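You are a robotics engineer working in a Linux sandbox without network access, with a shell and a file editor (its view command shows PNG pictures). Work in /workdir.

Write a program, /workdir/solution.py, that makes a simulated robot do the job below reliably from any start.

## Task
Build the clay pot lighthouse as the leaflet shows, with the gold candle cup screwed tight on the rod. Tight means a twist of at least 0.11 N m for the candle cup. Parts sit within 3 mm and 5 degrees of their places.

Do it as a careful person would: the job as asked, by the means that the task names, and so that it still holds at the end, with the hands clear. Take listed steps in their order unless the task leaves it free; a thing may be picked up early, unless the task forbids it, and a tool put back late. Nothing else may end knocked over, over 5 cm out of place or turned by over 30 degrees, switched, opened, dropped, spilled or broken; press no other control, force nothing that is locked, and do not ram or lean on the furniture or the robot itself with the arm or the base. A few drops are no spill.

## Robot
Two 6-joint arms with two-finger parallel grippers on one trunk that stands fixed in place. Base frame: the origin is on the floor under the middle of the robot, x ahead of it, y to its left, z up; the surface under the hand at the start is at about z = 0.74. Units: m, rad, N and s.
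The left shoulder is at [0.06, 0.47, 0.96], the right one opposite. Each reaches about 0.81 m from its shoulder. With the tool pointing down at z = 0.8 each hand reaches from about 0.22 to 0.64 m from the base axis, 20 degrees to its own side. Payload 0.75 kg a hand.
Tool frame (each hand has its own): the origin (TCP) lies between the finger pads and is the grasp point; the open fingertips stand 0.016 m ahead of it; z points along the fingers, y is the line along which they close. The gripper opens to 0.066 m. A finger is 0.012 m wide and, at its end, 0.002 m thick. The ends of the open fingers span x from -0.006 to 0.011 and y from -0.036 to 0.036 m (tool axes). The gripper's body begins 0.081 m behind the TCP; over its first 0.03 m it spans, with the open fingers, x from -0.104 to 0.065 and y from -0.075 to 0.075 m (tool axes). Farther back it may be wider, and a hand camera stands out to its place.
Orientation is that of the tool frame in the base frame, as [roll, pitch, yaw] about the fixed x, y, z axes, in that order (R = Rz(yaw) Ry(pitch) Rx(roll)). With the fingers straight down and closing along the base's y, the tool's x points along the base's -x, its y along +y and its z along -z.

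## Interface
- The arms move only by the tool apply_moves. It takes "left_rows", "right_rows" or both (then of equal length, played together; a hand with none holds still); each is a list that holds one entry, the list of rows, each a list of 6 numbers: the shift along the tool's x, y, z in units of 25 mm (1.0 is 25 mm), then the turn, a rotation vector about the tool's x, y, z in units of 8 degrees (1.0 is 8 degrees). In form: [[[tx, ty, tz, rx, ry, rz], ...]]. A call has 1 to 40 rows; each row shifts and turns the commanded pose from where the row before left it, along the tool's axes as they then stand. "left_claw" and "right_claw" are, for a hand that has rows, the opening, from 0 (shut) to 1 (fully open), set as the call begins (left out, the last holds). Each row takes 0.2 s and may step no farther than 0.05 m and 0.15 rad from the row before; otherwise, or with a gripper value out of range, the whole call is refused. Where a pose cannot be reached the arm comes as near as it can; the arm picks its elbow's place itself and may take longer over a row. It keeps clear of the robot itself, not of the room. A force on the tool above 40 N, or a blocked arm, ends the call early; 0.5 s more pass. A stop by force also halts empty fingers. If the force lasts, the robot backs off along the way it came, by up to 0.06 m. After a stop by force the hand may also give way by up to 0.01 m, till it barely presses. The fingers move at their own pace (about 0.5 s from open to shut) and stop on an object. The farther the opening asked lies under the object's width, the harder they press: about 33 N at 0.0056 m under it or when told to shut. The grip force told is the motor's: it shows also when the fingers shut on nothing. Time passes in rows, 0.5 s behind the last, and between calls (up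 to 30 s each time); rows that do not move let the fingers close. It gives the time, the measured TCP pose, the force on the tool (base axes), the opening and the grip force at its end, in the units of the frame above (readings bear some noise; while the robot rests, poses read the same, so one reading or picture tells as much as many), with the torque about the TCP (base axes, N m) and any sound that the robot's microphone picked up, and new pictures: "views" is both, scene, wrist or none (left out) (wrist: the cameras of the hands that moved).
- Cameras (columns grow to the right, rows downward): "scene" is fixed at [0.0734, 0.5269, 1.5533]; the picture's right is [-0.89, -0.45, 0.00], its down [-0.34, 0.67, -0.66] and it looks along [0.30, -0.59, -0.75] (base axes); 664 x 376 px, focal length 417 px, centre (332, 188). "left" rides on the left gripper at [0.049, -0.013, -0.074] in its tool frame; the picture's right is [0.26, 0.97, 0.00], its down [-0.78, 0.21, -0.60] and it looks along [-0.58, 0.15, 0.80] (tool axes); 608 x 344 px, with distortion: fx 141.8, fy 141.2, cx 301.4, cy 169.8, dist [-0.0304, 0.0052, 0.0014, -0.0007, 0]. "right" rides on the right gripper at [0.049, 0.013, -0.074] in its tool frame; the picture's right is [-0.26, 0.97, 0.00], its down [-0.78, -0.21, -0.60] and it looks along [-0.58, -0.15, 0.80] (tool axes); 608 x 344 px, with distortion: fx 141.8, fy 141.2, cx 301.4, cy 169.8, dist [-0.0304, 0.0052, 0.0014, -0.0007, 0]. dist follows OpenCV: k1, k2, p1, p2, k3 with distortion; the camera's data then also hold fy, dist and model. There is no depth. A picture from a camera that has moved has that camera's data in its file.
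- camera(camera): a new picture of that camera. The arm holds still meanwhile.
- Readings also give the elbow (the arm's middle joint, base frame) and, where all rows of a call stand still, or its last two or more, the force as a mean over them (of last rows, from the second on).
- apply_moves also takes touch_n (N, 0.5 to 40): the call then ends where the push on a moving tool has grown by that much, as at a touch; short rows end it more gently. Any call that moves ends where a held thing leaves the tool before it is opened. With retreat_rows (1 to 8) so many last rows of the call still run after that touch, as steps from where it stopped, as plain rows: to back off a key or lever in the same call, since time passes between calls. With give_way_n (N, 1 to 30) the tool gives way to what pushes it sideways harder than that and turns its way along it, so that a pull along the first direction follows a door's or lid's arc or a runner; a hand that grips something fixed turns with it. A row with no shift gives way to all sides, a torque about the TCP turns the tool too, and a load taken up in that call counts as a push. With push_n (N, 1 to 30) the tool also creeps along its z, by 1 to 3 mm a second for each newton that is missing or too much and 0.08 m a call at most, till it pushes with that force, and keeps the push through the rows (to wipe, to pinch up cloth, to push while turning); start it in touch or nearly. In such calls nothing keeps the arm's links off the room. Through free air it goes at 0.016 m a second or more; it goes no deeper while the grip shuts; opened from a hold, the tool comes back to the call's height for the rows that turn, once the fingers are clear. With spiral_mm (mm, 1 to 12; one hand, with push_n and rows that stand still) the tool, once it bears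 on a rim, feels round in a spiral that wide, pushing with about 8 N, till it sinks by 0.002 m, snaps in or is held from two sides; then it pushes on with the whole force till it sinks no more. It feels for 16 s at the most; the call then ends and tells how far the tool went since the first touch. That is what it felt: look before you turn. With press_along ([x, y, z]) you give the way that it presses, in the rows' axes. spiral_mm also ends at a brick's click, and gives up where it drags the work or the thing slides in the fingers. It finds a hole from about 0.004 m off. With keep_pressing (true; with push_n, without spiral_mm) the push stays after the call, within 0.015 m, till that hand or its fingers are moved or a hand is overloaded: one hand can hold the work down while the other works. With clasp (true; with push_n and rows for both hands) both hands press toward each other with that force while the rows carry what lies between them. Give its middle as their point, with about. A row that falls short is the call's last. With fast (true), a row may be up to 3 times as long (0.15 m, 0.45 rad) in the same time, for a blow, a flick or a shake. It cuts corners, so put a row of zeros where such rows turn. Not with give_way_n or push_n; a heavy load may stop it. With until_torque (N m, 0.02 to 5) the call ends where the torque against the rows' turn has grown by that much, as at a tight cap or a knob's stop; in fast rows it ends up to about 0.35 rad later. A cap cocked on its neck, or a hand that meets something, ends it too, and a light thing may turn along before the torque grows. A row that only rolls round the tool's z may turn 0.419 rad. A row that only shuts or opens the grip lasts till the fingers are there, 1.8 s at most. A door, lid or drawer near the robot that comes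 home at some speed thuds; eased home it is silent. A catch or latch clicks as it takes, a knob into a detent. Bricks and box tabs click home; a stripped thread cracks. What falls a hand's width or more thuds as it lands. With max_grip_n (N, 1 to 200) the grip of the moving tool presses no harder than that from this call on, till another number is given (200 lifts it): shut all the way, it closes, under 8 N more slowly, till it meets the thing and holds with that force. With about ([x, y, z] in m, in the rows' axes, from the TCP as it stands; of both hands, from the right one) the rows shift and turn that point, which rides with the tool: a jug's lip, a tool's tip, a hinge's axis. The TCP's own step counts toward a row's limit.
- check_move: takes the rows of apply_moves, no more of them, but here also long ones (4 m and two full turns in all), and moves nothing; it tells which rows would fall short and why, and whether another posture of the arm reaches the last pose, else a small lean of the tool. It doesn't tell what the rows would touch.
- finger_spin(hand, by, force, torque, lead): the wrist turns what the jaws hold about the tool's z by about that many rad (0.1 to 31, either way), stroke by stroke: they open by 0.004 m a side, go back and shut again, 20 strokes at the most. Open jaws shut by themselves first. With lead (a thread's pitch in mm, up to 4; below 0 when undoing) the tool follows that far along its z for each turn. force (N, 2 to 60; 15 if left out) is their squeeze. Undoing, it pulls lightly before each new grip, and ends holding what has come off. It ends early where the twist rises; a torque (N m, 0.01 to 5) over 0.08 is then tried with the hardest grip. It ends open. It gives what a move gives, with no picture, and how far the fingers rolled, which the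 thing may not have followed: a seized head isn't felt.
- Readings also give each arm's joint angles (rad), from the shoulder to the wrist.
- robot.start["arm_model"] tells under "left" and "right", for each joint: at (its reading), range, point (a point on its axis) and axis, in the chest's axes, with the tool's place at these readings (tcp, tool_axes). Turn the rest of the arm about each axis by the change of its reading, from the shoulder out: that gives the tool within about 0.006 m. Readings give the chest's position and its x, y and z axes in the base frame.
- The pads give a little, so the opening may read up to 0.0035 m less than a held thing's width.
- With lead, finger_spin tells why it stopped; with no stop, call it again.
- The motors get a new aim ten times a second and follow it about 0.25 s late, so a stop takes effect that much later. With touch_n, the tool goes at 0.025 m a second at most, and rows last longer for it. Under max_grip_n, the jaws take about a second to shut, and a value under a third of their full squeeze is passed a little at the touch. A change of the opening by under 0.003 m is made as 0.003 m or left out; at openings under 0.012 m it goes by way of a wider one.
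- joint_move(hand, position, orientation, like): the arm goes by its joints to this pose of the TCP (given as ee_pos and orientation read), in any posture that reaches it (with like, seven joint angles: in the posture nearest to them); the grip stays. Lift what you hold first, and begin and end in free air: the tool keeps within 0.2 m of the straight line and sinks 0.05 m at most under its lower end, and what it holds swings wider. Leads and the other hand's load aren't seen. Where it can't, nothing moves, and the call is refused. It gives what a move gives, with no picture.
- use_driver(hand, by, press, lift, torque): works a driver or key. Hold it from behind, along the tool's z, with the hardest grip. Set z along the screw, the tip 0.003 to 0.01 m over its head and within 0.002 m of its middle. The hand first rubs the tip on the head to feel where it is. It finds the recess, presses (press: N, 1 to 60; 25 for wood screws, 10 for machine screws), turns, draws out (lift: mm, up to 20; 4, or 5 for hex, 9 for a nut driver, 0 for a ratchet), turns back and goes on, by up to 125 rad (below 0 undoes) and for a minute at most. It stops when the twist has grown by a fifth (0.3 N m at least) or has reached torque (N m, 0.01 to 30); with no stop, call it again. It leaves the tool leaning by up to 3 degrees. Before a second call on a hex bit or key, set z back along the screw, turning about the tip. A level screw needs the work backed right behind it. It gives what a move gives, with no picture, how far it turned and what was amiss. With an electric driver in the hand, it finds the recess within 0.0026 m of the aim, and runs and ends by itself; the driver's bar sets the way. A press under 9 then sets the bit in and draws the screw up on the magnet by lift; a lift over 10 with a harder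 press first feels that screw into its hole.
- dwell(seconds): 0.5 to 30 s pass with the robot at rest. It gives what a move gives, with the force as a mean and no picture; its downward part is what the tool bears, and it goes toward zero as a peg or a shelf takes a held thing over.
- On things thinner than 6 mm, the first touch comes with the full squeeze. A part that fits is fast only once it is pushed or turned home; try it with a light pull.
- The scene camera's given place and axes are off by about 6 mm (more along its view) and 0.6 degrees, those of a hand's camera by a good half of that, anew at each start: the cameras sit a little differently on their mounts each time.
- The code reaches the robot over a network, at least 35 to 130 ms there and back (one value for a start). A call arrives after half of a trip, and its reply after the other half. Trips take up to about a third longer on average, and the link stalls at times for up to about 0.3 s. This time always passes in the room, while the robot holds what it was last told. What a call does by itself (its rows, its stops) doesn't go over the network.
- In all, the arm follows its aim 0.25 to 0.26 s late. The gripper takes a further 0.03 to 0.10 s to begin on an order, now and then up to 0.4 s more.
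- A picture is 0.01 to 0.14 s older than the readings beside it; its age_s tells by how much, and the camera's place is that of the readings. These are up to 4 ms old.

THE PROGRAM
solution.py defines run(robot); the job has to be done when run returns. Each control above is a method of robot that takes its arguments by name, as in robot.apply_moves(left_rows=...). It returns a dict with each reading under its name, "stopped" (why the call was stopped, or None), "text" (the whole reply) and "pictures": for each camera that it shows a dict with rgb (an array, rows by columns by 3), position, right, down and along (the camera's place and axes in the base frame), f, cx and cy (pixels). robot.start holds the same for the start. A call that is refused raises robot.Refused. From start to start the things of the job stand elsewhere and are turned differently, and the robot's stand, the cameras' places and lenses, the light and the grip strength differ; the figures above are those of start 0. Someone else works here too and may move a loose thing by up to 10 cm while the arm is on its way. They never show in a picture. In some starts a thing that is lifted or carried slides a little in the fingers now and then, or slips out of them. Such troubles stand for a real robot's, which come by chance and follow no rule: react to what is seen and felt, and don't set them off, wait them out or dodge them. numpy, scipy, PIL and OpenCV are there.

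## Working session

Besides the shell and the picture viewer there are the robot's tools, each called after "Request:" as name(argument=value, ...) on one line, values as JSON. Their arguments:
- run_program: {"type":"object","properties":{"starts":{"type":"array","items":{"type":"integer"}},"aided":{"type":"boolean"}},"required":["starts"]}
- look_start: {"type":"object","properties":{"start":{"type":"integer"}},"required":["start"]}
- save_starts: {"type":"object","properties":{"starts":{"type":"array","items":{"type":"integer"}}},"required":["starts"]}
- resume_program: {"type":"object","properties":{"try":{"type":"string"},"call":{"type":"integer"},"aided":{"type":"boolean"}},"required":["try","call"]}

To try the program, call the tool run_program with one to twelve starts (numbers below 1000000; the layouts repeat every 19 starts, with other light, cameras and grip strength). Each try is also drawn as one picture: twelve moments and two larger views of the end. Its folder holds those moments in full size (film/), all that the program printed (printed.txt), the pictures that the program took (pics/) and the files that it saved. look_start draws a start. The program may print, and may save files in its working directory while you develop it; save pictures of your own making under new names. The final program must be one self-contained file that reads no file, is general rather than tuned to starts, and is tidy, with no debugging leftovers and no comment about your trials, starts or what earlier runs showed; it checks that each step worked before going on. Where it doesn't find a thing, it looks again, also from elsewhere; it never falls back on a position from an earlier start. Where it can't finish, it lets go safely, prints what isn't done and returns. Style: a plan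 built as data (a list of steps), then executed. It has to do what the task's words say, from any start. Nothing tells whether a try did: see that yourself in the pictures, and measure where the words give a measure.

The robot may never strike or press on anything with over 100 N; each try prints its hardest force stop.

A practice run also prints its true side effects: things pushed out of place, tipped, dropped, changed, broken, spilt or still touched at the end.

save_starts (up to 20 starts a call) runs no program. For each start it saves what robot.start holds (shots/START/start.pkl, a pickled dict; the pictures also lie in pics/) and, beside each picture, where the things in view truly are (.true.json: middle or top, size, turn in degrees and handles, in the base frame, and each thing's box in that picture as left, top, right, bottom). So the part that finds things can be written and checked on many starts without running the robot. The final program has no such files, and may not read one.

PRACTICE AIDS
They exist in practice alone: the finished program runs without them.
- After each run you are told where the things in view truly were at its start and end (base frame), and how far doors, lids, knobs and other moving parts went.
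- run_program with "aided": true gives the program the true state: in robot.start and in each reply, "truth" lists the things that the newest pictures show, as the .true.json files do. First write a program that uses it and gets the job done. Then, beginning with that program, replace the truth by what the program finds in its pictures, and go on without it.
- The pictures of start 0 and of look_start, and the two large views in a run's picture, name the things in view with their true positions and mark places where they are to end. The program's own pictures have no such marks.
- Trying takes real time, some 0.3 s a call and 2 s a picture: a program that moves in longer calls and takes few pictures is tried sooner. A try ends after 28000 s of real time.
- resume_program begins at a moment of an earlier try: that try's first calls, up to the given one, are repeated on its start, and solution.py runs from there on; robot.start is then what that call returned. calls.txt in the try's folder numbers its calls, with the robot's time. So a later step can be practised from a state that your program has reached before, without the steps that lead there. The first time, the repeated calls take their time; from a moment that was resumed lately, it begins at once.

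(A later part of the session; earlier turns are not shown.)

```bash
cd /workdir; cat src/e_map.py src/e_search.py
```

```text
# ---------------------------------------------------------------- what is where

TABLE_TOP, BOARD_TOP = 0.740, 0.749
BOARD_HALF = np.array([0.28, 0.26])
LEAFLET_FOOT, LEAFLET_HALF, LEAFLET_TOP = 0.078, 0.21, np.array([0.271, 0, 0.265])
VIEW_SIGMA = np.array([0.4 * MM] * 3 + [0.1 * DEG] * 3)
# How far the flaws of an arm drift while its joints turn by one radian.
DRIFT_SIGMA = np.r_[0, 0, 0, np.full(3, 0.002), np.full(3, 0.7 * MM), np.zeros(10)]


def spread(shift, turn):
    return np.diag(np.r_[np.broadcast_to(shift, 3), np.broadcast_to(turn, 3)] ** 2.0)


def weaken(info, pull, error):
    """What is left of a measurement that may be off by any share of that error."""
    bearing = info @ error
    gain = bearing / (1 + error @ bearing)
    return info - np.outer(gain, bearing), pull - gain * (error @ pull)


@dataclass(eq=False)
class Thing:
    name: str
    slot: slice
    pose: Pose = None
    holder: Arm = None
    seat: float = None
    upset: bool = False
    missed: int = 0

    @property
    def built(self):
        return self.seat is not None

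    @property
    def shape(self):
        return SHAPES[self.name]

    def where(self):
        return self.holder.true_pose() @ self.pose if self.holder else self.pose

    def point(self, height):
        return self.where()([0, 0, height])

    def middle(self):
        return self.point(self.shape.height / 2)


class World:
    """A Kalman filter over the flaws of both arms and the poses of all parts.
    A held part's pose is kept in the frame of the hand that holds it."""

    def __init__(self, arms):
        self.arms = arms
        self.board = None
        n = len(FLAW_SIGMA)
        self.slots = {arm.name: slice(i * n, (i + 1) * n) for i, arm in enumerate(arms)}
        self.postures = {arm.name: arm.q for arm in arms}
        self.things = {name: Thing(name, slice(2 * n + 6 * i, 2 * n + 6 * i + 6)) for i, name in enumerate(SHAPES)}
        self.base = self.things["base"]
        self.size = 2 * n + 6 * len(SHAPES) + 6
        self.eye = slice(self.size - 6, self.size)
        self.cov = np.diag(np.r_[FLAW_SIGMA, FLAW_SIGMA, np.ones(self.size - 2 * n)] ** 2)
        for arm in arms:
            rows = np.zeros((3, self.size))
            typical = Pose(arm.shoulder + [0.33, 0.3 * arm.sign, -0.12], tool_axes(0, 0))
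            rows[:, self.slots[arm.name]] = arm.flaw_jacobian(arm.inverse(typical))[:3]
            self.measure(rows, np.zeros(3), np.full(3, 7 * MM))

    def known(self):
        return [thing for thing in self.things.values() if thing.pose is not None]

    def tower(self):
        return [self.base] + [thing for thing in self.things.values() if thing.built]

    def top(self):
        return max(thing.point(thing.shape.height)[2] for thing in self.tower())

    def on_tower(self, thing, pose):
        """Whether a thing at that pose lies on the base or hangs on what stands there."""
        body = pose(thing.shape.body)
        return (thing is not self.base and self.base.pose is not None and body[:, 2].min() > BOARD_TOP + 0.011
                and distances(body.mean(0), self.base.where().p) < 0.06)

    def forget(self, thing):
        for part in self.tower() if thing is self.base else [thing]:
            part.pose = part.holder = None
        thing.seat = None

    def held(self, arm):
        return [thing for thing in self.known() if thing.holder is arm]

    def other(self, arm):
        return self.arms[arm is self.arms[0]]

    def reset(self, slot, cov):
        self.cov[slot, :] = self.cov[:, slot] = 0
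        self.cov[slot, slot] = cov

    def put(self, thing, pose, cov, holder=None):
        thing.pose = holder.true_pose().inverse() @ pose if holder else pose
        thing.holder, thing.seat, thing.missed = holder, None, 0
        self.reset(thing.slot, cov)

    def loosen(self, things, shift, turn=0.0):
        """Allows for the things having moved together, turning about the first."""
        rows = np.zeros((self.size, 6))
        for thing in things:
            rows[thing.slot] = carry_over(thing.pose.p - things[0].pose.p)
        self.cov += rows @ spread(shift, turn) @ rows.T

    def unsettle(self, thing, turn):
        """Allows for a held thing having swung about the line along which the fingers close."""
        self.loosen([thing], 0.1 * MM, 0.2 * DEG)
        twist = carry_over(thing.pose.p - FINGERTIPS + 2 * MM * UP)[:, 4] * turn
        self.cov[thing.slot, thing.slot] += np.outer(twist, twist)

    def update(self, rows, info, pull, view=None):
        cross = self.cov @ rows.T
        blend = np.linalg.inv(np.eye(len(info)) + info @ rows @ cross)
        x = cross @ blend @ pull
        self.cov -= cross @ blend @ info @ cross.T
        self.cov = (self.cov + self.cov.T) / 2
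        before = view.arm.true_pose() @ view.arm.mount if view else None
        for arm in self.arms:
            arm.flaws = arm.flaws + x[self.slots[arm.name]]
        for thing in self.known():
            thing.pose = thing.pose.nudged(x[thing.slot])
        if view:
            view.pose = view.pose.nudged(x[self.eye]).nudged(before.to(view.arm.true_pose() @ view.arm.mount))

    def measure(self, rows, error, sigma):
        self.update(rows, np.diag(sigma ** -2.0), error / sigma ** 2)

    def rest(self, thing):
        """Tells the filter that a thing stands level on the ground, on its foot or on its top."""
        level = UP * np.sign(thing.pose.axis[2])
        height = self.ground(thing.middle())[0] + (level[2] < 0) * thing.shape.height
        rows = np.zeros((3, self.size))
        rows[:, thing.slot] = np.eye(6)[2:5]
        error = np.r_[height - thing.pose.p[2], rotvec(swing(thing.pose.axis, level))[:2]]
        self.measure(rows, error, np.array([0.3 * MM, 0.1 * DEG, 0.1 * DEG]))

    def tie(self, thing, height, play=1 * MM):
        """Tells the filter that a thing sits on the base's axis at that height, within its play."""
        thing.seat = height
        rows = np.zeros((5, self.size))
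        rows[:, thing.slot] = np.eye(6)[:5]
        rows[:, self.base.slot] = -carry_over(height * UP)[:5]
        error = np.r_[self.base.point(height) - thing.pose.p, rotvec(swing(thing.pose.axis, self.base.pose.axis))[:2]]
        self.measure(rows, error, np.array([play, play, 0.6 * MM, 0.5 * DEG, 0.5 * DEG]))

    def ground(self, p):
        """The height of the surface under a point, how far it lies outside the board, and which way is out."""
        local = self.board.inverse()(p)[:2]
        i = np.argmax(abs(local) - BOARD_HALF)
        beyond = abs(local[i]) - BOARD_HALF[i]
        return BOARD_TOP if beyond < 0 else TABLE_TOP, beyond, self.board.R[:, i] * np.sign(local[i])

    def on_edge(self, shape, p):
        return -0.015 < self.ground(p)[1] < shape.radius + 0.02

    def lay(self, thing, pose, doubt):
        """Enters a thing as lying about there. The base takes along what is built on it."""
        self.put(thing, pose, spread(doubt, 8 * DEG))
        if self.on_tower(thing, pose):
            return
        height, edge = self.ground(thing.middle())[0], self.on_edge(thing.shape, thing.middle())
        if not edge and not thing.upset and angle(pose.axis, UP) < 20 * DEG:
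            self.rest(thing)
        else:
            rows = np.zeros((1, self.size))
            rows[0, thing.slot][2] = 1
            error = (TABLE_TOP + 2 * MM if edge else height) - pose(thing.shape.body)[:, 2].min()
            self.measure(rows, np.array([error]), np.array([4 * MM]))
        for part in self.tower()[1:] if thing is self.base else []:
            part.pose = upright(thing.point(part.seat))
            self.reset(part.slot, spread(0.1, 8 * DEG))
            self.tie(part, part.seat)

    def open_view(self, picture, arm):
        view = View(picture, arm.true_pose() @ arm.mount)
        view.arm = arm
        view.flaw_rows = {hand.name: hand.flaw_jacobian() for hand in self.arms}
        self.reset(self.eye, np.diag(VIEW_SIGMA ** 2))
        for hand in self.arms:
            slot, turned = self.slots[hand.name], length((hand.q - self.postures[hand.name])[:5])
            self.cov[slot, slot] += np.diag(DRIFT_SIGMA ** 2 * turned)
            self.postures[hand.name] = hand.q
            tool = hand.true_pose()
            facing = unit(tool.inverse()(view.pose.p))[1] if self.held(hand) else 0
            for hull in hand.finger_hulls():
                behind_load = np.sign(hull[0, 1]) * facing < -0.35
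                if not behind_load:
                    view.cover(tool(hull), 2 if hand is arm else 3)
            if hand is not arm:
                for hull in hand.body_hulls():
                    view.cover(hull)
        return view

    def relative_rows(self, view, thing):
        """How the state moves a thing against the view's camera."""
        rows = np.zeros((6, self.size))
        at = thing.where().p
        rows[:, thing.slot] = np.kron(np.eye(2), thing.holder.true_pose().R) if thing.holder else np.eye(6)
        if thing.holder is view.arm:
            return rows
        rows[:, self.eye] = -carry_over(at - view.pose.p)
        for arm, sign in ((thing.holder, 1), (view.arm, -1)):
            if arm:
                rows[:, self.slots[arm.name]] = sign * carry_over(at - arm.true_pose().p) @ view.flaw_rows[arm.name]
        return rows

    def seen_pose(self, view, thing):
        if thing.holder is view.arm:
            return view.pose @ view.arm.mount.inverse() @ thing.pose
        return thing.where()

    def blockers(self, view, thing):
        way = unit(thing.middle() - view.pose.p)
        near = []
        for other in self.known():
            if other is not thing:
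                room = sum(np.hypot(t.shape.radius, t.shape.height / 2) for t in (thing, other))
                if length(np.cross(other.middle() - view.pose.p, way)) < room:
                    near.append((other.shape, self.seen_pose(view, other)))
        return near

    def in_view(self, view, thing):
        """The share of a thing's rim that should show in a view."""
        way = thing.middle() - view.pose.p
        if angle(way, view.pose.axis) > 62 * DEG or length(way) > 0.3 + 7 * thing.shape.radius:
            return 0
        pose = self.seen_pose(view, thing)
        whole = thing.shape.outline(pose, view.pose.p, 4 * view.pixel_size(thing.middle()))[2]
        shown = visible_outline(view, thing.shape, pose, self.blockers(view, thing), 4)[2]
        return np.count_nonzero(shown) / max(np.count_nonzero(whole), 1)

    def sight(self, view, thing, doubt=spread(0.4 * MM, 0.3 * DEG)):
        """Looks for a thing where it is expected. Gives the sighting, if enough of it shows."""
        pose = self.seen_pose(view, thing)
        rows = self.relative_rows(view, thing)
        cov = rows @ self.cov @ rows.T + doubt
        blockers = self.blockers(view, thing)
        start = best_shift(view, thing.shape, pose, cov, blockers)
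        return fit_outline(view, thing.shape, start, pose, 2 * cov, blockers)

    def accept(self, view, thing, sighting):
        """Takes a sighting into the filter, unless it is poor or at odds with the rest."""
        if sighting is None or sighting.support < 0.6:
            return False
        rows = self.relative_rows(view, thing)
        expected = self.seen_pose(view, thing)
        found = Pose(sighting.pose.p, swing(expected.axis, sighting.pose.axis) @ expected.R)
        pull = sighting.pull + sighting.info @ expected.to(found)
        cov = rows @ self.cov @ rows.T
        info, away = sighting.info, thing.middle() - view.pose.p
        # Edges are seen a little off, the same way each time. That falsifies a part's tilt, most of all when it
        # is seen along its axis, and its distance, which shows only in its size.
        for turn in across(expected.axis):
            pivot = np.linalg.solve(info[:3, :3] + np.eye(3) / (10 * MM) ** 2, -info[:3, 3:] @ turn)
            info, pull = weaken(info, pull, np.r_[pivot, turn] * (1.2 + 4 * (unit(away) @ expected.axis) ** 6) * DEG)
        for side in across(unit(away)):
            info, pull = weaken(info, pull, np.r_[side, 0, 0, 0] * 0.1 * view.pixel_size(thing.middle()))
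        for doubt, limit in ((0.006, 25), (0.06, 15))[:1 if thing.holder else 2]:
            info, pull = weaken(info, pull, np.r_[away, 0, 0, 0] * doubt)
            step = np.linalg.solve(np.linalg.inv(cov) + info, pull)
            if step @ np.linalg.solve(cov, step) < limit:
                self.update(rows, info, pull, view)
                thing.missed = 0
                return True
        return False


# ---------------------------------------------------------------- finding things

WORK_AREA = np.array([[0.19, -0.62], [0.74, 0.62]])
KERNEL = np.ones((3, 3), np.uint8)
FAIR_MARK = 1.15


def on_level(origin, rays, height):
    return origin + rays * ((height - origin[2]) / np.minimum(rays[..., 2:], -1e-3))


def in_work_area(points):
    return np.all((points[..., :2] > WORK_AREA[0]) & (points[..., :2] < WORK_AREA[1]), -1)


def floor_votes(view):
    """Points at the board's height, each with a vote: for where it is green, against where it is light."""
    rows, cols = np.mgrid[2:view.mask.shape[0]:4, 2:view.mask.shape[1]:4].reshape(2, -1)
    green = view.painted("green")[0][rows, cols]
    rays = view.rays(np.c_[cols, rows])
    keep = (view.mask[rows, cols] == 0) & (green | (view.level[rows, cols] > 150)) & (rays[:, 2] < -0.45)
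    return np.c_[on_level(view.pose.p, rays[keep], BOARD_TOP), np.where(green[keep], 1.0, -1.0)]


def fit_board(votes, cell=4 * MM):
    """Lays the stretch of board before the leaflet where it holds most green and least else."""
    size = np.round(np.array([BOARD_HALF[0] + LEAFLET_FOOT, 2 * BOARD_HALF[1]]) / cell).astype(int)
    edges = [np.arange(0, 0.9, cell), np.arange(-0.8, 0.8, cell)]
    best, board = 0, None
    for yaw in np.arange(-15, 15.1, 1) * DEG:
        turned = votes[:, :3] @ rot_z(yaw)
        total = cv2.integral(np.histogram2d(turned[:, 0], turned[:, 1], edges, weights=votes[:, 3])[0])
        total = total[size[0]:] - total[:-size[0]]
        total = total[:, size[1]:] - total[:, :-size[1]]
        if total.max() > best:
            best, (i, j) = total.max(), np.unravel_index(total.argmax(), total.shape)
            board = Pose(rot_z(yaw) @ [edges[0][i] + BOARD_HALF[0], edges[1][j] + BOARD_HALF[1], BOARD_TOP], rot_z(yaw))
    if board is None:
        raise Halt("the green board is not in sight")
    return board


def leaflet_mask(world, view):
    ends = np.linspace([LEAFLET_FOOT + 0.005, 0, 0], LEAFLET_TOP, 8)
    face = world.board(np.vstack([ends + [0, y, 0] for y in np.linspace(-LEAFLET_HALF, LEAFLET_HALF, 9)]))
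    face = face[view.depth(face) > 0.03]
    return view.silhouette(face) if len(face) > 2 else np.zeros_like(view.mask)


def berths(world, view, thing, ray):
    """Where on a ray a thing's middle can be: over the board or the table or, if it was upset, on the tower."""
    points, low = [], on_level(view.pose.p, ray, BOARD_TOP + 0.015)
    behind_leaflet = world.board.inverse()(low)[0] > LEAFLET_FOOT + 0.03 and world.ground(low)[1] < -0.05
    if ray[2] < -0.4 and in_work_area(low) and not behind_leaflet:
        points.append(low)
    if thing.upset and thing is not world.base and world.base.pose is not None:
        level = ray * [1, 1, 0]
        high = view.pose.p + ray * ((world.base.where().p - view.pose.p) @ level) / (level @ level)
        if distances(high, world.base.where().p) < 0.03 and BOARD_TOP + 0.035 < high[2] < world.top() + 0.04:
            points.append(high)
    return points


def patches(world, view, thing, hidden):
    """Convex masks of the patches of a thing's colour that have about its size, each with its middle."""
    found = []
    for mask in view.painted(thing.shape.paint):
        mask = cv2.morphologyEx((mask & (hidden == 0)).astype(np.uint8), cv2.MORPH_OPEN, KERNEL)
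        for contour in cv2.findContours(mask, cv2.RETR_EXTERNAL, cv2.CHAIN_APPROX_SIMPLE)[0]:
            hull = cv2.convexHull(contour)
            if cv2.contourArea(hull) < 40 or cv2.contourArea(contour) < 0.3 * cv2.contourArea(hull):
                continue
            patch = cv2.fillConvexPoly(np.zeros_like(mask), hull, 1)
            ray = view.rays(centroid(patch))[0]
            if angle(ray, view.pose.axis) > 62 * DEG or any(overlap(patch, other, hidden) > 0.9 for other, _ in found):
                continue
            for point in berths(world, view, thing, ray):
                usual = view.silhouette(upright(point - 0.015 * UP)(thing.shape.body)).sum()
                if 0.3 * usual < patch.sum() < 2.4 * usual:
                    found.append((patch, point))
    return found


def centroid(mask):
    moments = cv2.moments(mask, True)
    return np.array([moments["m10"], moments["m01"]]) / max(moments["m00"], 1)


def overlap(a, b, hidden):
    """Intersection over union of two masks, where the view is free."""
    free = hidden == 0
    return np.count_nonzero(a & b & free) / max(np.count_nonzero((a | b) & free), 1)


def resting_axes(world, thing, p):
    """The axes with which a thing can rest at a place, each with a mark for how unusual it is."""
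    def leaning(tilts, ways, odd):
        return [(tilted(tilt, way), odd) for tilt in tilts for way in ways]

    axes, ways = [(UP, 0)], [heading(a) for a in np.arange(12) * np.pi / 6]
    if world.on_edge(thing.shape, p):
        axes += leaning(np.array([13, 24, 38, 52]) * DEG, [world.ground(p)[2]], 0.02)
    if thing.upset:
        axes += [(-UP, 0.1)] * (thing.name not in ("tube", "base"))
        axes += leaning(thing.shape.side_tilts, ways, 0.06) + leaning([17 * DEG, 36 * DEG], ways[::2], 0.08)
        axes += leaning([157 * DEG], ways[::2], 0.1) * (thing.name not in ("tube", "base", "saucer"))
    return axes


def guess_pose(view, shape, axis, point, floor, patch, hidden):
    """The pose with that axis whose silhouette is centred on a patch: on the floor, or else as far off as the point."""
    pose, middle = upright([0, 0, 0], axis), centroid(patch)
    body = pose(shape.body)

    def behind(pixel):
        ray = view.rays(pixel)[0]
        if floor is None:
            return view.pose.p + ray * length(point - view.pose.p)
        return on_level(view.pose.p, ray, floor - body[:, 2].min() + body[:, 2].mean())

    pose = pose.shifted(behind(middle) - body.mean(0))
    shown = view.silhouette(pose(shape.body)) & (hidden == 0)
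    return pose.shifted(behind(middle) - behind(centroid(shown))) if shown.any() else pose


class Search:
    """Looks for one loose thing anywhere in one view."""

    def __init__(self, world, view, thing):
        self.world, self.view, self.thing = world, view, thing
        own = world.tower() if thing is world.base else [thing]
        self.others = [other for other in world.known() if other not in own and not other.missed]
        self.hidden = leaflet_mask(world, view)
        if thing.upset and world.base in self.others:
            reach = circles([(0.04, 0.03), (0.04, world.top() - BOARD_TOP + 0.04)], 12)
            self.hidden &= 1 - view.silhouette(world.base.where()(reach))
        self.hidden |= view.mask
        for other in self.others:
            if other.shape.paint == thing.shape.paint:
                self.hidden |= cv2.dilate(view.silhouette(world.seen_pose(view, other)(other.shape.body)), KERNEL)
        self.patches = patches(world, view, thing, self.hidden)

    def match(self, pose, patch):
        return overlap(self.view.silhouette(pose(self.thing.shape.body)), patch, self.hidden)

    def judge(self, pose, cov, patch):
        """Fits the thing to the edges near a pose. Gives a mark for how well that suits a patch, and the pose."""
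        view, shape = self.view, self.thing.shape
        blockers = [(other.shape, self.world.seen_pose(view, other)) for other in self.others
                    if length(other.middle() - pose.p) < 0.25]
        start = best_shift(view, shape, pose, spread(3 * MM, 1 * DEG), blockers)
        sighting = fit_outline(view, shape, start, pose, cov, blockers)
        if not sighting or sighting.support <= 0.6 or any(clash(self.thing, sighting.pose, t) for t in self.others):
            return 0, pose
        outline = view.silhouette(sighting.pose(shape.body))
        shown = np.count_nonzero(outline & (self.hidden == 0)) / max(outline.sum(), 1)
        return overlap(outline, patch, self.hidden) + sighting.detail - 2 * max(0, 0.8 - shown), sighting.pose

    def backing(self, pose):
        """How well this view bears out a pose that another one has given."""
        patch = max((patch for patch, _ in self.patches), key=lambda patch: self.match(pose, patch), default=None)
        if patch is None or self.match(pose, patch) < 0.3:
            return 0
        return max(self.judge(pose, spread(6 * MM, 4 * DEG), patch)[0] - 0.9, 0)

    def finds(self):
        """The poses found, each behind its mark, the best first."""
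        world, view, thing = self.world, self.view, self.thing
        guesses = []
        for patch, point in self.patches:
            floor = world.ground(point)[0] if point[2] < BOARD_TOP + 0.02 else None
            doubt = 0
            if thing.shape.paint == "dark":
                knob = np.count_nonzero(view.painted("yellow")[1] & patch) > 0.015 * patch.sum()
                doubt = 0.25 * (knob != (thing.name == "roof"))
            poses = [(guess_pose(view, thing.shape, axis, point, floor, patch, self.hidden), odd)
                     for axis, odd in resting_axes(world, thing, point)]
            if thing.pose is not None and not thing.missed:
                poses.append((thing.pose, 0))
            guesses += [(self.match(pose, patch) - odd / 2 - doubt, odd, doubt, pose, patch) for pose, odd in poses]
        found = []
        for _, odd, doubt, pose, patch in sorted(guesses, key=lambda guess: -guess[0])[:10]:
            cov = spread([8 * MM, 8 * MM, 4 * MM], (9 if thing.upset else 6 if odd else 2) * DEG)
            mark, pose = self.judge(pose, cov, patch)
            found.append((mark - odd - doubt, pose))
        return sorted((entry for entry in found if entry[0] > FAIR_MARK), key=lambda entry: -entry[0])


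def clash(thing, pose, other):
    """Whether a thing at that pose would take the place of another."""
    body = pose(thing.shape.body)
    aloft = other.name == "base" and body[:, 2].min() > BOARD_TOP + 0.011
    if other.holder or other.built or thing.upset and (aloft or other.shape.paint != thing.shape.paint):
        return False
    apart = body.mean(0) - other.where()(other.shape.body).mean(0)
    return length(apart[:2]) < 0.6 * (thing.shape.radius + other.shape.radius)


def shows_paint(view, thing):
    """Whether a view has a thing's colour where it is taken to be."""
    body = view.silhouette(thing.where()(thing.shape.body)) > view.mask
    return np.count_nonzero(body & np.any(view.painted(thing.shape.paint), 0)) > 0.35 * body.sum()


def follow(world, view, things):
    """Follows things in a view and gives those that were seen. What is partly hidden comes last,
    when little doubt is left, as its edges are easily mistaken."""
    shares = {thing: world.in_view(view, thing) for thing in things}
    order = sorted(things, key=lambda thing: (thing.holder is not view.arm, -min(shares[thing], 0.7),
                                              angle(thing.middle() - view.pose.p, view.pose.axis)))
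    return {thing for thing in order if shares[thing] > 0.15 and track(world, view, thing, shares[thing])}


def track(world, view, thing, share):
    """Follows a thing of which that share shows, also where it has shifted or was moved. Tells whether it was seen."""
    if world.accept(view, thing, world.sight(view, thing)):
        return True
    if share < (0.3 if thing.holder else 0.6):
        return False
    shift, turn = (4 * MM, 6 * DEG) if thing.holder else (np.array([6, 6, 0.5]) * MM, 0.2 * DEG)
    sighting = world.sight(view, thing, spread(shift, turn))
    if sighting and sighting.support > 0.75:
        joined = thing is world.base or thing.built and not thing.upset
        world.loosen(world.tower() if joined and not thing.holder else [thing], shift, turn)
        if world.accept(view, thing, sighting):
            return True
    thing.missed += 1
    if thing.holder or thing.built or thing is world.base and len(world.tower()) > 1:
        return False
    return refind(world, view, thing, FAIR_MARK + 0.2)


def refind(world, view, thing, least=FAIR_MARK):
    """Enters a loose thing anew where a view shows it best. Tells whether it does."""
    found = Search(world, view, thing).finds()
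    if not found or found[0][0] < least:
        return False
    world.lay(thing, found[0][1], 0.01)
    return world.accept(view, thing, world.sight(view, thing))


def candidates(world, views, thing):
    """The poses that views give for a thing, each behind a mark for how well all of them bear it out."""
    searches = [Search(world, view, thing) for view in views]
    if thing.upset:
        return [(mark + sum(other.backing(pose) for other in searches), pose)
                for search in searches for mark, pose in search.finds()[:4]]
    found = [entry for search in searches for entry in search.finds()]
    return [(mark + 0.1 * sum(min(m - FAIR_MARK, 0.4) for m, p in found if length(p.p - pose.p) < 0.035), pose)
            for mark, pose in found]


def hole_votes(world, view, saucer):
    """The saucer's outline is the same either way up. Gives how clearly its hole shows in the plane
    where it should be and in that where it is if the saucer lies the other way."""
    sighting = world.sight(view, saucer) if world.in_view(view, saucer) > 0.6 else None
    if not sighting or sighting.support < 0.6:
        return np.zeros(2)
    votes, (radius, thickness) = [], saucer.shape.profile[-2]
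    for pose in (sighting.pose, saucer.shape.overturned(sighting.pose)):
        rim = pose(circles([(radius, thickness * (pose.inverse()(view.pose.p)[2] > 0))], 24))
        pixels, normals, _ = view.edge_frames(rim, unit(np.cross(pose.axis, rim - pose.p)))
        offsets, contrast = view.edges_near(pixels, normals, 2)
        contrast = (contrast * np.exp(-0.8 * offsets ** 2)).max(1)
        votes.append(np.mean(contrast ** 2 / (contrast ** 2 + 6.0 ** 2)))
    return np.array(votes)


def settle(world, views, thing):
    """Decides which way up an upset thing lies, and whether it lies level on the ground."""
    pose, shape = thing.pose, thing.shape
    if thing.name == "saucer":
        votes = sum(hole_votes(world, view, thing) for view in views)
        if votes[1] - votes[0] > 0.15 * pose.axis[2]:
            world.put(thing, shape.overturned(pose), spread(1.5 * MM, 3 * DEG))
    low = pose(shape.body)[:, 2].min() < world.ground(thing.middle())[0] + 6 * MM
    if low and abs(pose.axis[2]) > np.cos(7 * DEG) and not world.on_edge(shape, thing.middle()):
        world.rest(thing)


def map_out(world, shots):
    """Enters the board and the missing things from shots, each an arm, its picture and the readings of both arms."""
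    now = [(arm.q, arm.width) for arm in world.arms]

    def views():
        for eye, picture, readings in shots:
            for arm, reading in zip(world.arms, readings):
                arm.q, arm.width = reading
            yield world.open_view(picture, eye)
        for arm, reading in zip(world.arms, now):
            arm.q, arm.width = reading

    if world.board is None:
        world.board = fit_board(np.vstack([floor_votes(view) for view in views()]))
    wanted, opened = [thing for thing in world.things.values() if thing.pose is None and not thing.built], list(views())
    found = [(mark, thing, pose) for thing in wanted for mark, pose in candidates(world, opened, thing)]
    for _, thing, pose in sorted(found, key=lambda entry: -entry[0]):
        if thing.pose is None and not any(clash(thing, pose, other) for other in world.known()):
            world.lay(thing, pose, 0.015)
    for view in views():
        for thing in sorted(world.known(), key=lambda thing: angle(thing.middle() - view.pose.p, view.pose.axis)):
            if world.in_view(view, thing) > 0.4:
                world.accept(view, thing, world.sight(view, thing))
    for thing in wanted:
        if thing.upset and thing.pose is not None:
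            settle(world, views(), thing)
    if len(wanted) == len(world.things):
        world.board = fit_board(np.vstack([floor_votes(view) for view in views()]))
```

```bash
cd /workdir; cat src/f_move.py src/g_room.py src/h_plan.py
```

```text
# ---------------------------------------------------------------- moving

STILL, SHOULDER = np.zeros(6), np.eye(6)[1]


class Driver:
    """Sends the arms along paths, making up for the friction in their joints."""

    def __init__(self, robot):
        self.robot = robot
        self.arms = [Arm(name, robot.start) for name in ("left", "right")]

    def call(self, control, **arguments):
        try:
            reply = getattr(self.robot, control)(**arguments)
        except self.robot.Refused as refusal:
            raise Halt(f"the robot refuses: {refusal}") from refusal
        for arm in self.arms:
            arm.take(reply)
        return reply

    def play(self, arm, commands, claw=None, **options):
        """Plays joint commands as rows. Halts if they don't run to their end."""
        if claw is not None:
            options[arm.name + "_claw"] = float(np.clip(claw / FULL_OPENING, 0, 1))
        rows, at = [], arm.aim
        for pose in map(arm.forward, commands):
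            step = at.inverse() @ pose
            n = int(max(length(step.p) / 0.048, length(rotvec(step.R)) / 0.145)) + 1
            for k in range(n):
                step = at.inverse() @ at.nudged(at.to(pose) / (n - k))
                shift, turn = np.round(step.p, 4), np.round(rotvec(step.R), 4)
                at = at @ Pose(shift, rot(turn))
                rows.append(([float(v) for v in (*(shift / 0.025), *(turn / (8 * DEG)))], at))
        for first in range(0, len(rows), 40):
            part = rows[first:first + 40]
            reply = self.call("apply_moves", **{arm.name + "_rows": [[row for row, _ in part]]}, **options)
            trouble = reply["stopped"] or next((key for key in reply if "out of reach" in key), None)
            if trouble:
                arm.aim, arm.adrift = arm.forward(arm.q), True
                raise Halt(trouble)
            arm.aim = part[-1][1]

    def anchor(self, arm, command=None):
        """Sets an arm's command outright, as rows only shift it; by default to one that leaves it relaxed."""
        aim = arm.forward(arm.q + arm.lag(arm.q, STILL) if command is None else command)
        with contextlib.suppress(Halt):
            self.call("joint_move", hand=arm.name, position=aim.p.tolist(), like=arm.joints,
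                      orientation=Rotation.from_matrix(aim.R).as_euler("xyz").tolist())
            arm.aim, arm.adrift = aim, False

    def follow(self, arm, path, **options):
        """Leads the joints through a list of readings, each command ahead by the joint's lag."""
        commands, before = [], arm.q
        lead = arm.command() - arm.q
        for q in path:
            going = abs(q - before) > 0.4e-3
            lead = np.where(going, arm.lag(q, np.sign(q - before)), lead)
            if not commands:
                commands.append(before + lead)
            before = np.where(going, q, before)
            commands.append(q + lead)
        self.play(arm, commands, **options)

    def glide(self, arm, goal, step=0.01, **options):
        """Takes the tool to a pose on the straight way."""
        path = arm.line(goal, step)
        if path is None:
            raise Halt("a pose is out of reach")
        self.follow(arm, path, **options)

    def sweep(self, arm, corners, speed, **options):
        """Goes through a list of readings on straight ways in joint space, easing to a stop."""
        path = [corners[0]] + [q for a, b in zip(corners, corners[1:]) for q in joint_line(a, b, speed)]
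        ease = [path[-2] + share * (path[-1] - path[-2]) for share in (0.6, 0.88, 1)]
        self.follow(arm, path[1:-1] + ease, **options)
        self.anchor(arm, arm.command())
        way = corners[-1] - corners[-2]
        if abs(way[1]) > 0.03 and not arm.burden:
            arm.slack += 0.3 * np.clip((arm.command() - arm.q - arm.lag(arm.q, np.sign(way)))[1], -0.01, 0.01)

    def trim(self, arm, point, goal, sideways, upways):
        """Brings a point that rides with the hand to a goal: its height by the shoulder, the rest by
        the wrist. As the joints stick and slip, each try is content with a little less."""
        local, start = arm.true_pose().inverse()(point), arm.q
        for tries in range(8):
            point = arm.true_pose()(local)
            error = goal - point
            joints = [3, 4, 1] if abs(error[2]) > upways else [3, 4]
            if len(joints) == 2 and length(error[:2]) < sideways + tries * 0.06 * MM:
                return
            step = np.zeros(6)
            step[joints] = np.linalg.solve(arm.point_jacobian(point)[:len(joints), joints], error[:len(joints)])
            command = arm.q + step + arm.lag(arm.q, np.sign(step) * [0, 0.8, 0, 1, 1, 0])
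            command[[0, 2, 5]] = start[[0, 2, 5]]
            if step[1] * (arm.command() + step - command)[1] > 0:
                command[1] = arm.command()[1] + step[1]
            self.play(arm, [command])

    def dip(self, arm, point, height, free):
        """Lowers the hand by its shoulder alone till a point is under a height. Tells whether it got there.
        While the point is above the free height it can meet nothing, so what holds it back there is friction."""
        rate = -arm.point_jacobian(point())[2, 1]
        usual = lag = arm.lag(arm.q, np.ones(6))[1]
        command = arm.command()
        command[1] = max(command[1], arm.q[1] + lag)
        while point()[2] > height:
            lead = command[1] - arm.q[1]
            if point()[2] > free:
                lag = np.clip(lead, lag, usual + 0.025)
            if (lead - lag) * rate > 7 * MM:
                return False
            step = np.clip(point()[2] - height + 1 * MM, 2 * MM, 4 * MM) / rate
            start, command = command, command + SHOULDER * step
            self.play(arm, np.linspace(start, command, 3))
        return True

    def relax(self, arm):
        """Sets the commands to the middle of the joints' friction, so that nothing creeps or presses."""
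        self.play(arm, [arm.q + arm.lag(arm.q, STILL)])

    def roll(self, arm, to):
        """Turns the wrist alone, to an angle that grows clockwise."""
        start = arm.command()
        end = np.r_[start[:5], arm.sign * to]
        self.play(arm, np.linspace(start, end, int(abs(end[5] - start[5]) / 0.14) + 2)[1:])

    def claw(self, arm, width, **options):
        self.play(arm, [arm.command()] * 5, claw=width, **options)

    def pictures(self, arms):
        """New pictures of these hands' cameras, taken at rest."""
        still = {arm.name + "_rows": [[[0.0] * 6]] for arm in arms}
        return self.call("apply_moves", views="wrist", **still)["pictures"]


# ---------------------------------------------------------------- keeping clear

# Balls (x, y, z, radius) that fill a finger, y counted from its pad, and the hand.
FINGER_BALLS = np.array([(-1, 1, 15, 1.5), (7.5, 1, 15, 1.5), (-4, 3, 2, 3), (8, 5, 2, 5), (-9, 6, -14, 5),
                         (10, 9, -14, 8), (-14, 11, -32, 9), (10, 14, -32, 14), (-13, 18, -56, 16),
                         (16, 18, -56, 18)]) * MM
HAND_BALLS = np.array([(x, y, -98, 19) for x in (-14, 14) for y in (-58, -29, 0, 29, 58)]
                      + [(49, 0, -76, 24), (45, 0, -104, 24), (-50, 0, -106, 26), (-80, 0, -106, 28),
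                         (0, 0, -128, 38), (0, 0, -164, 36), (0, 0, -200, 42)]) * MM


class Post:
    """An obstacle in the shape of a cylinder."""

    def __init__(self, pose, radius, height):
        self.pose, self.radius, self.height = pose, radius, height

    def distance(self, points):
        local = (points - self.pose.p) @ self.pose.R
        out = np.hypot(local[..., 0], local[..., 1]) - self.radius
        up = abs(local[..., 2] - self.height / 2) - self.height / 2
        return np.hypot(np.maximum(out, 0), np.maximum(up, 0)) + np.minimum(np.maximum(out, up), 0)


class Block:
    """An obstacle bounded by planes, each a point and an outward normal in the block's frame."""

    def __init__(self, pose, faces):
        points, normals = np.array(faces, float).transpose(1, 0, 2)
        self.normals = unit(normals) @ pose.R.T
        self.offsets = (pose(points) * self.normals).sum(1)

    def distance(self, points):
        return (points @ self.normals.T - self.offsets).max(-1)


def posts_of(thing):
    pose, shape = thing.where(), thing.shape
    return [Post(pose @ upright([0, 0, low]), radius, high - low) for radius, low, high in shape.posts]


class Room:
    """The obstacles that one arm has to keep clear of, with the other arm at the given readings."""

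    def __init__(self, world, arm, postures=None, skip=()):
        self.arm, other = arm, world.other(arm)
        board, origin = world.board or upright([0.45, 0, BOARD_TOP]), upright([0, 0, 0])
        (a, b), sides = BOARD_HALF, [((0, 0.21, 0), (0, 1, 0)), ((0, -0.21, 0), (0, -1, 0))]
        self.floor = [Block(origin, [((0, 0, TABLE_TOP), UP)]),
                      Block(board, [((0, 0, 0), UP), ((a, b, 0), (0, 1, 0)), ((-a, -b, 0), (-1, 0, 0)),
                                    ((-a, -b, 0), (0, -1, 0))])]
        self.solids = [Block(origin, [((0.188, 0, 0.835), UP), ((0.188, 0, 0.835), (1, 0, 0))]),
                       Block(board, [((0.075, 0, 0), (-0.265, 0, 0.193)), ((0, 0, 0.27), UP)] + sides)]
        for thing in world.known():
            if not thing.holder and thing not in skip:
                self.solids += posts_of(thing)
        self.load = [thing for thing in world.held(arm) if thing not in skip]
        self.rivals = [balls_of(other, q, FULL_OPENING, world.held(other))
                       for q in ([other.q] if postures is None else postures)]

    def gaps(self, q, width=FULL_OPENING):
        """The least distances of the arm, with its load, from anything that stands about and from the floor."""
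        centres, radii = balls_of(self.arm, q, width, self.load)
        about = [(solid.distance(centres) - radii).min() for solid in self.solids]
        floor = [(solid.distance(centres) - radii).min() for solid in self.floor]
        about += [(cdist(centres, others) - radii[:, None] - sizes).min() - 5 * MM for others, sizes in self.rivals]
        return min(about), min(floor)

    def gap(self, q):
        return min(self.gaps(q, self.arm.width if self.load else FULL_OPENING))

    def route(self, goal, margin=0.025):
        """Readings by which the arm gets to the goal through free air, or None."""
        arm = self.arm
        nodes = [arm.q, goal]
        for end in (arm.q, goal):
            pose = arm.true_pose(end)
            back = -heading(arm.bearing(pose.p))
            nodes += [arm.solve(pose.shifted(rise * UP + draw * back))
                      for rise, draw in ((0.04, 0), (0.09, 0.02), (0.15, 0.05), (0.02, 0.06), (0.08, 0.1))]
        for pan in np.linspace(arm.sign * arm.q[0], arm.sign * goal[0], 3):
            nodes += [arm.solve(Pose(arm.shoulder * [1, 1, 0] + far * heading(pan) + z * UP, tool_axes(pan, 15 * DEG)))
                      for far in (0.28, 0.38, 0.48) for z in (0.93, 1.02, 1.12)]
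        nodes = [q for q in nodes if q is not None]
        slack = [self.gap(q) for q in nodes[:2]]
        nodes = np.array(nodes[:2] + [q for q in nodes[2:] if self.gap(q) > min(margin, min(slack) + 5 * MM)])
        ends = [arm.true_pose(q).p for q in nodes[:2]]

        def free(a, b):
            for q in joint_line(nodes[a], nodes[b], 0.05):
                p = arm.true_pose(q).p
                if self.gap(q) < min(margin, *(g + 0.15 * length(p - e) - 2 * MM for g, e in zip(slack, ends))):
                    return False
            return True

        cost, checked = cdist(nodes * JOINT_PACE, nodes * JOINT_PACE) + 0.1, set()
        while True:
            total, before = dijkstra(cost, indices=1, return_predecessors=True)
            if not np.isfinite(total[0]):
                return None
            way = [0]
            while way[-1] != 1:
                way.append(before[way[-1]])
            for a, b in zip(way, way[1:]):
                if (a, b) not in checked and not free(a, b):
                    cost[a, b] = cost[b, a] = 0
                    break
                checked.add((a, b))
            else:
                return nodes[way]


def balls_of(arm, q, width, load):
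    """Centres and radii of balls that fill the arm and what it holds."""
    tool = arm.true_pose(q)
    elbow, wrist, _ = arm.chain(q)
    finger = FINGER_BALLS + [0, width / 2, 0, 0]
    balls = np.vstack([finger, finger * [1, -1, 1, 1], HAND_BALLS]
                      + [np.c_[thing.pose(thing.shape.hull), np.zeros(len(thing.shape.hull))] for thing in load])
    links = elbow + np.linspace(0, 0.85, 6)[:, None] * (wrist - elbow)
    return np.vstack([tool(balls[:, :3]), links]), np.r_[balls[:, 3], np.full(len(links), 0.045)]


# ---------------------------------------------------------------- choosing grasps and places

@dataclass
class Grip:
    """How a part is held: the fingertips' height over its foot and its width there, in mm, and the squeeze.
    In degrees, how far the tool may lean from its axis, and how far it is tilted to be laid on its side."""
    tip: float
    width: float
    force: float
    sweep: float = 140
    side: float = 90


GRIPS = {"base": Grip(110, 5.5, 30, sweep=40), "red": Grip(46, 49, 12, side=103), "white": Grip(34, 43, 12, side=105),
         "blue": Grip(27, 38.4, 12, side=110), "saucer": Grip(4.8, 58.6, 12), "cup": Grip(15, 42.3, 12),
         "candle": Grip(11.5, 37.2, 18), "tube": Grip(45, 50.3, 8), "roof": Grip(30, 16.4, 12, sweep=84, side=40)}
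LEANS = np.array([0, 5, 10, 15, 20, 25, 30, 36]) * DEG
ALL_LEANS = np.arange(-136, 137, 8) * DEG
PICK_TURNS = np.array([0, 15, -15, 30, -30, 50, -50, 70, -70, 90, -90, 115, -115]) * DEG
ALL_TURNS = np.arange(-180, 180, 12) * DEG
PLACE_TURNS = PICK_TURNS[:7]
RELEASE = 0.016
UPRIGHT_REACH = 0.55


@dataclass
class Way:
    """An arm, its tool's pose in a part's frame, and the axes of that frame where the part stands."""
    score: float = -np.inf
    arm: Arm = None
    grasp: Pose = None
    axes: np.ndarray = None

    def tool(self, stand):
        return Pose(stand.p, swing(self.axes[:, 2], stand.axis) @ self.axes) @ self.grasp


def grasp_of(thing, lean):
    """The planned grasp, by the middle of the fingertips. From the side they reach past the part's axis."""
    R, past = tool_axes(0, lean), max(abs(np.sin(lean)) - 0.6, 0) * 0.02
    return Pose(GRIPS[thing.name].tip * MM * UP - R @ (FINGERTIPS - past * UP), R)


def grasp_in_hand(thing):
    grasp = thing.pose.inverse()
    return Pose(np.zeros(3), rot_z(np.arctan2(grasp.R[0, 1], grasp.R[1, 1]))) @ grasp


def comfort(room, poses, width):
    """How well an arm does at the worst of these poses, by its room to spare and its joints' range."""
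    worst = np.inf
    for pose in poses:
        q = room.arm.solve(pose) if pose.axis[2] < -np.cos(65 * DEG) else None
        if q is None:
            return -np.inf
        about, floor = room.gaps(q, width)
        if about < 2.5 * MM or floor < 0.8 * MM:
            return -np.inf
        slack = np.minimum(q - JOINT_LOW, JOINT_HIGH - q).min()
        worst = min(worst, min(about / 0.012, 1) + np.sqrt(min(slack / 0.4, 1)) - 0.25 * abs(q[3]))
    return worst


def best_way(room, grasp, stands, turns, width):
    axes = upright(stands[0].p, stands[0].axis).R @ rot_z(room.arm.bearing(stands[0].p))
    ways = [Way(0, room.arm, grasp, axes @ rot_z(turn)) for turn in turns]
    for way, turn in zip(ways, turns):
        way.score = comfort(room, map(way.tool, stands), width) - 0.1 * abs(turn)
    return max(ways, key=lambda way: way.score)


def headroom(thing, pose):
    """How far the hand has to rise from its grasp to be over a thing."""
    return pose(thing.shape.hull)[:, 2].max() - pose([0, 0, GRIPS[thing.name].tip * MM])[2]


def pick_stands(thing, pose):
    """A thing where it lies and where it is once lifted."""
    return [pose, pose.shifted(max(headroom(thing, pose) + 0.045, 0.07) * UP)]


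class Planner:
    """Finds ways to take one thing up and to set it down."""

    def __init__(self, world, thing):
        self.world, self.thing = world, thing
        self.rooms = {arm.name: Room(world, arm, postures=[], skip=[thing]) for arm in world.arms}

    def picks(self, pose, odd=False):
        """The ways to take the thing up: from its top or, if odd or if it is tilted, from all sides."""
        leans, turns = LEANS, PICK_TURNS
        if odd or angle(pose.axis, UP) > 25 * DEG:
            leans, turns = ALL_LEANS[abs(ALL_LEANS) < GRIPS[self.thing.name].sweep * DEG], ALL_TURNS
        ways, stands = [], pick_stands(self.thing, pose)
        for room, lean in itertools.product(self.rooms.values(), leans):
            way = best_way(room, grasp_of(self.thing, lean), stands, turns, FULL_OPENING)
            way.score -= 0.5 * min(abs(lean - 15 * DEG), 60 * DEG)
            ways += [way] * bool(np.isfinite(way.score))
        return ways

    def place(self, arm, grasp, stands):
        """The best way to take the held thing through these stands. An odd grasp will do for the board only."""
        usual = -15 * DEG < np.arctan2(grasp.axis[0], -grasp.axis[2]) < 47 * DEG and stands[0].axis[2] > 0.9
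        if not usual and self.world.on_tower(self.thing, stands[0]):
            return Way()
        width = min(GRIPS[self.thing.name].width * MM + RELEASE, FULL_OPENING)
        return best_way(self.rooms[arm.name], grasp, stands, PLACE_TURNS if usual else ALL_TURNS, width)

    def transfer(self, picks, stands):
        """The best of the picks after which the thing can be taken through these stands, and its score."""
        best = (-np.inf, None)
        for pick in picks:
            scores = pick.score, self.place(pick.arm, pick.grasp, stands).score
            best = max(best, (0.6 * min(scores) + 0.2 * sum(scores), pick), key=lambda entry: entry[0])
        return best

    def free_spots(self, shunned=()):
        """Spots on the board with room for the thing and a hand, those that both arms reach best first."""
        world, radius = self.world, self.thing.shape.radius
        spots = board_grid(world, radius + 0.02, 0.02)
        room = np.full(len(spots), 0.06)
        for other in world.known():
            if other is not self.thing and not other.holder:
                need = 0.09 if other is world.base else other.shape.radius + 0.02
                room = np.minimum(room, distances(spots, other.middle()) - radius - need)
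        for p in shunned:
            room = np.minimum(room, distances(spots, p) - radius - 0.1)
        reach = np.max([distances(spots, arm.shoulder) for arm in world.arms], 0)
        order = [i for i in np.argsort(reach - 2 * room) if room[i] > 0]
        kept = []
        for i in order:
            if all(length(spots[i] - spot) > 0.035 for spot in kept):
                kept.append(spots[i])
        return kept

    def relay(self, picks, stands, shunned):
        """A pick and a place to stand the thing on, from which it can be taken on through the stands."""
        best = (-np.inf, None, None)
        for place in map(upright, self.free_spots(shunned)):
            onward = self.transfer(self.picks(place), stands)[0] if stands else np.inf
            if onward > best[0]:
                score, pick = self.transfer(picks, pick_stands(self.thing, place))
                best = max(best, (min(score, onward), pick, place), key=lambda entry: entry[0])
            if best[0] > 1.5:
                break
        return best

    def halfway(self, picks, shunned):
        """A pick and a way to lay the thing on its side, from which it can then be stood up."""
        best, thing = (-np.inf, None, None), self.thing
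        for spot in self.free_spots(shunned)[:8]:
            for azimuth in np.arange(12) * np.pi / 6:
                place = thing.shape.resting(spot, tilted(GRIPS[thing.name].side * DEG, heading(azimuth)))
                score, pick = self.transfer(picks, pick_stands(thing, place))
                if score > best[0]:
                    onward = self.transfer(self.picks(place), pick_stands(thing, upright(spot)))[0]
                    best = max(best, (min(score, onward), pick, place), key=lambda entry: entry[0])
            if best[0] > 1.2:
                break
        return best

    def aside(self, stands, shunned):
        """A pick and a free place: one where the thing stands ready, where it stands at all, or where it lies."""
        thing = self.thing
        if thing.holder:
            picks = [Way(2, thing.holder, grasp_in_hand(thing))]
        else:
            picks = self.picks(thing.pose, thing.upset) or self.picks(thing.pose, odd=True)
        for onward in (stands, None)[not stands:]:
            _, pick, place = self.relay(picks, onward, shunned)
            if pick:
                return pick, place
        return self.halfway(picks, shunned)[1:]


def board_grid(world, margin, step):
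    """Points on the free stretch of the board, that far from its edges, the leaflet and the robot's stand."""
    xs = np.arange(margin - BOARD_HALF[0], LEAFLET_FOOT - margin, step)
    ys = np.arange(margin - BOARD_HALF[1], BOARD_HALF[1] - margin, step)
    points = world.board(np.array([(x, y, 0) for x in xs for y in ys]))
    return points[points[:, 0] > 0.225 + margin]


def crowding(world, sites):
    """For each loose part, by how much it lies too near these sites of the base or the straight way there."""
    start, lacks = world.base.where().p, {}
    ways = (sites - start) * [1, 1, 0]
    for thing in world.known():
        if thing not in world.tower() and not thing.holder:
            p, need = thing.middle(), thing.shape.radius + 0.078
            share = np.clip(ways @ (p - start) / (distances(sites, start) ** 2 + 1e-9), 0, 1)
            passing = distances(start + share[..., None] * ways, p)
            blocks = passing < min(need - 0.008, distances(start, p) - 2 * MM)
            lacks[thing] = need - np.where(blocks, passing, distances(sites, p))
    return lacks


def choose_site(world):
    """A place near the base's own at which a hand reaches the rod's top from straight above."""
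    sites = board_grid(world, 0.072, 0.008)
    reach = np.array([distances(sites, arm.shoulder) for arm in world.arms])
    cost = (14 * distances(sites, world.base.where().p) + 30 * np.maximum(reach.min(0) - 0.515, 0)
            + 15 * np.maximum(reach.max(0) - 0.61, 0))
    for lack in crowding(world, sites).values():
        cost += 1.0 * (lack > -3 * MM) + 15 * np.clip(lack + 0.03, 0, 0.03)
    return sites[np.argmin(cost + 100 * (reach.min(0) > UPRIGHT_REACH - 0.012))]


def lookout(world, arm, target, postures, overlook, aside=0):
    """Readings at which a hand's camera sees a point from the side, clear of the other arm's postures."""
    room, ahead = Room(world, arm, postures), np.array([-np.sin(44 * DEG), 0, np.cos(44 * DEG)])
    choices = itertools.product((0.19, 0.21, 0.235, 0.26, 0.3), (42, 35, 28, 20, 12), PLACE_TURNS[:5])
    for far, lean, turn in sorted(choices, key=lambda c: c[0] + 0.0015 * abs(46 - overlook - c[1]) + 0.04 * abs(c[2])):
        R = tool_axes(arm.bearing(target) + turn + aside * DEG, lean * DEG)
        q = arm.solve(Pose(target - R @ (arm.mount.p * [1, 0, 1] + far * ahead), R))
        if q is not None and room.gap(q) > 0.025:
            return q
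    raise Blocked("there is no place to watch from")
```

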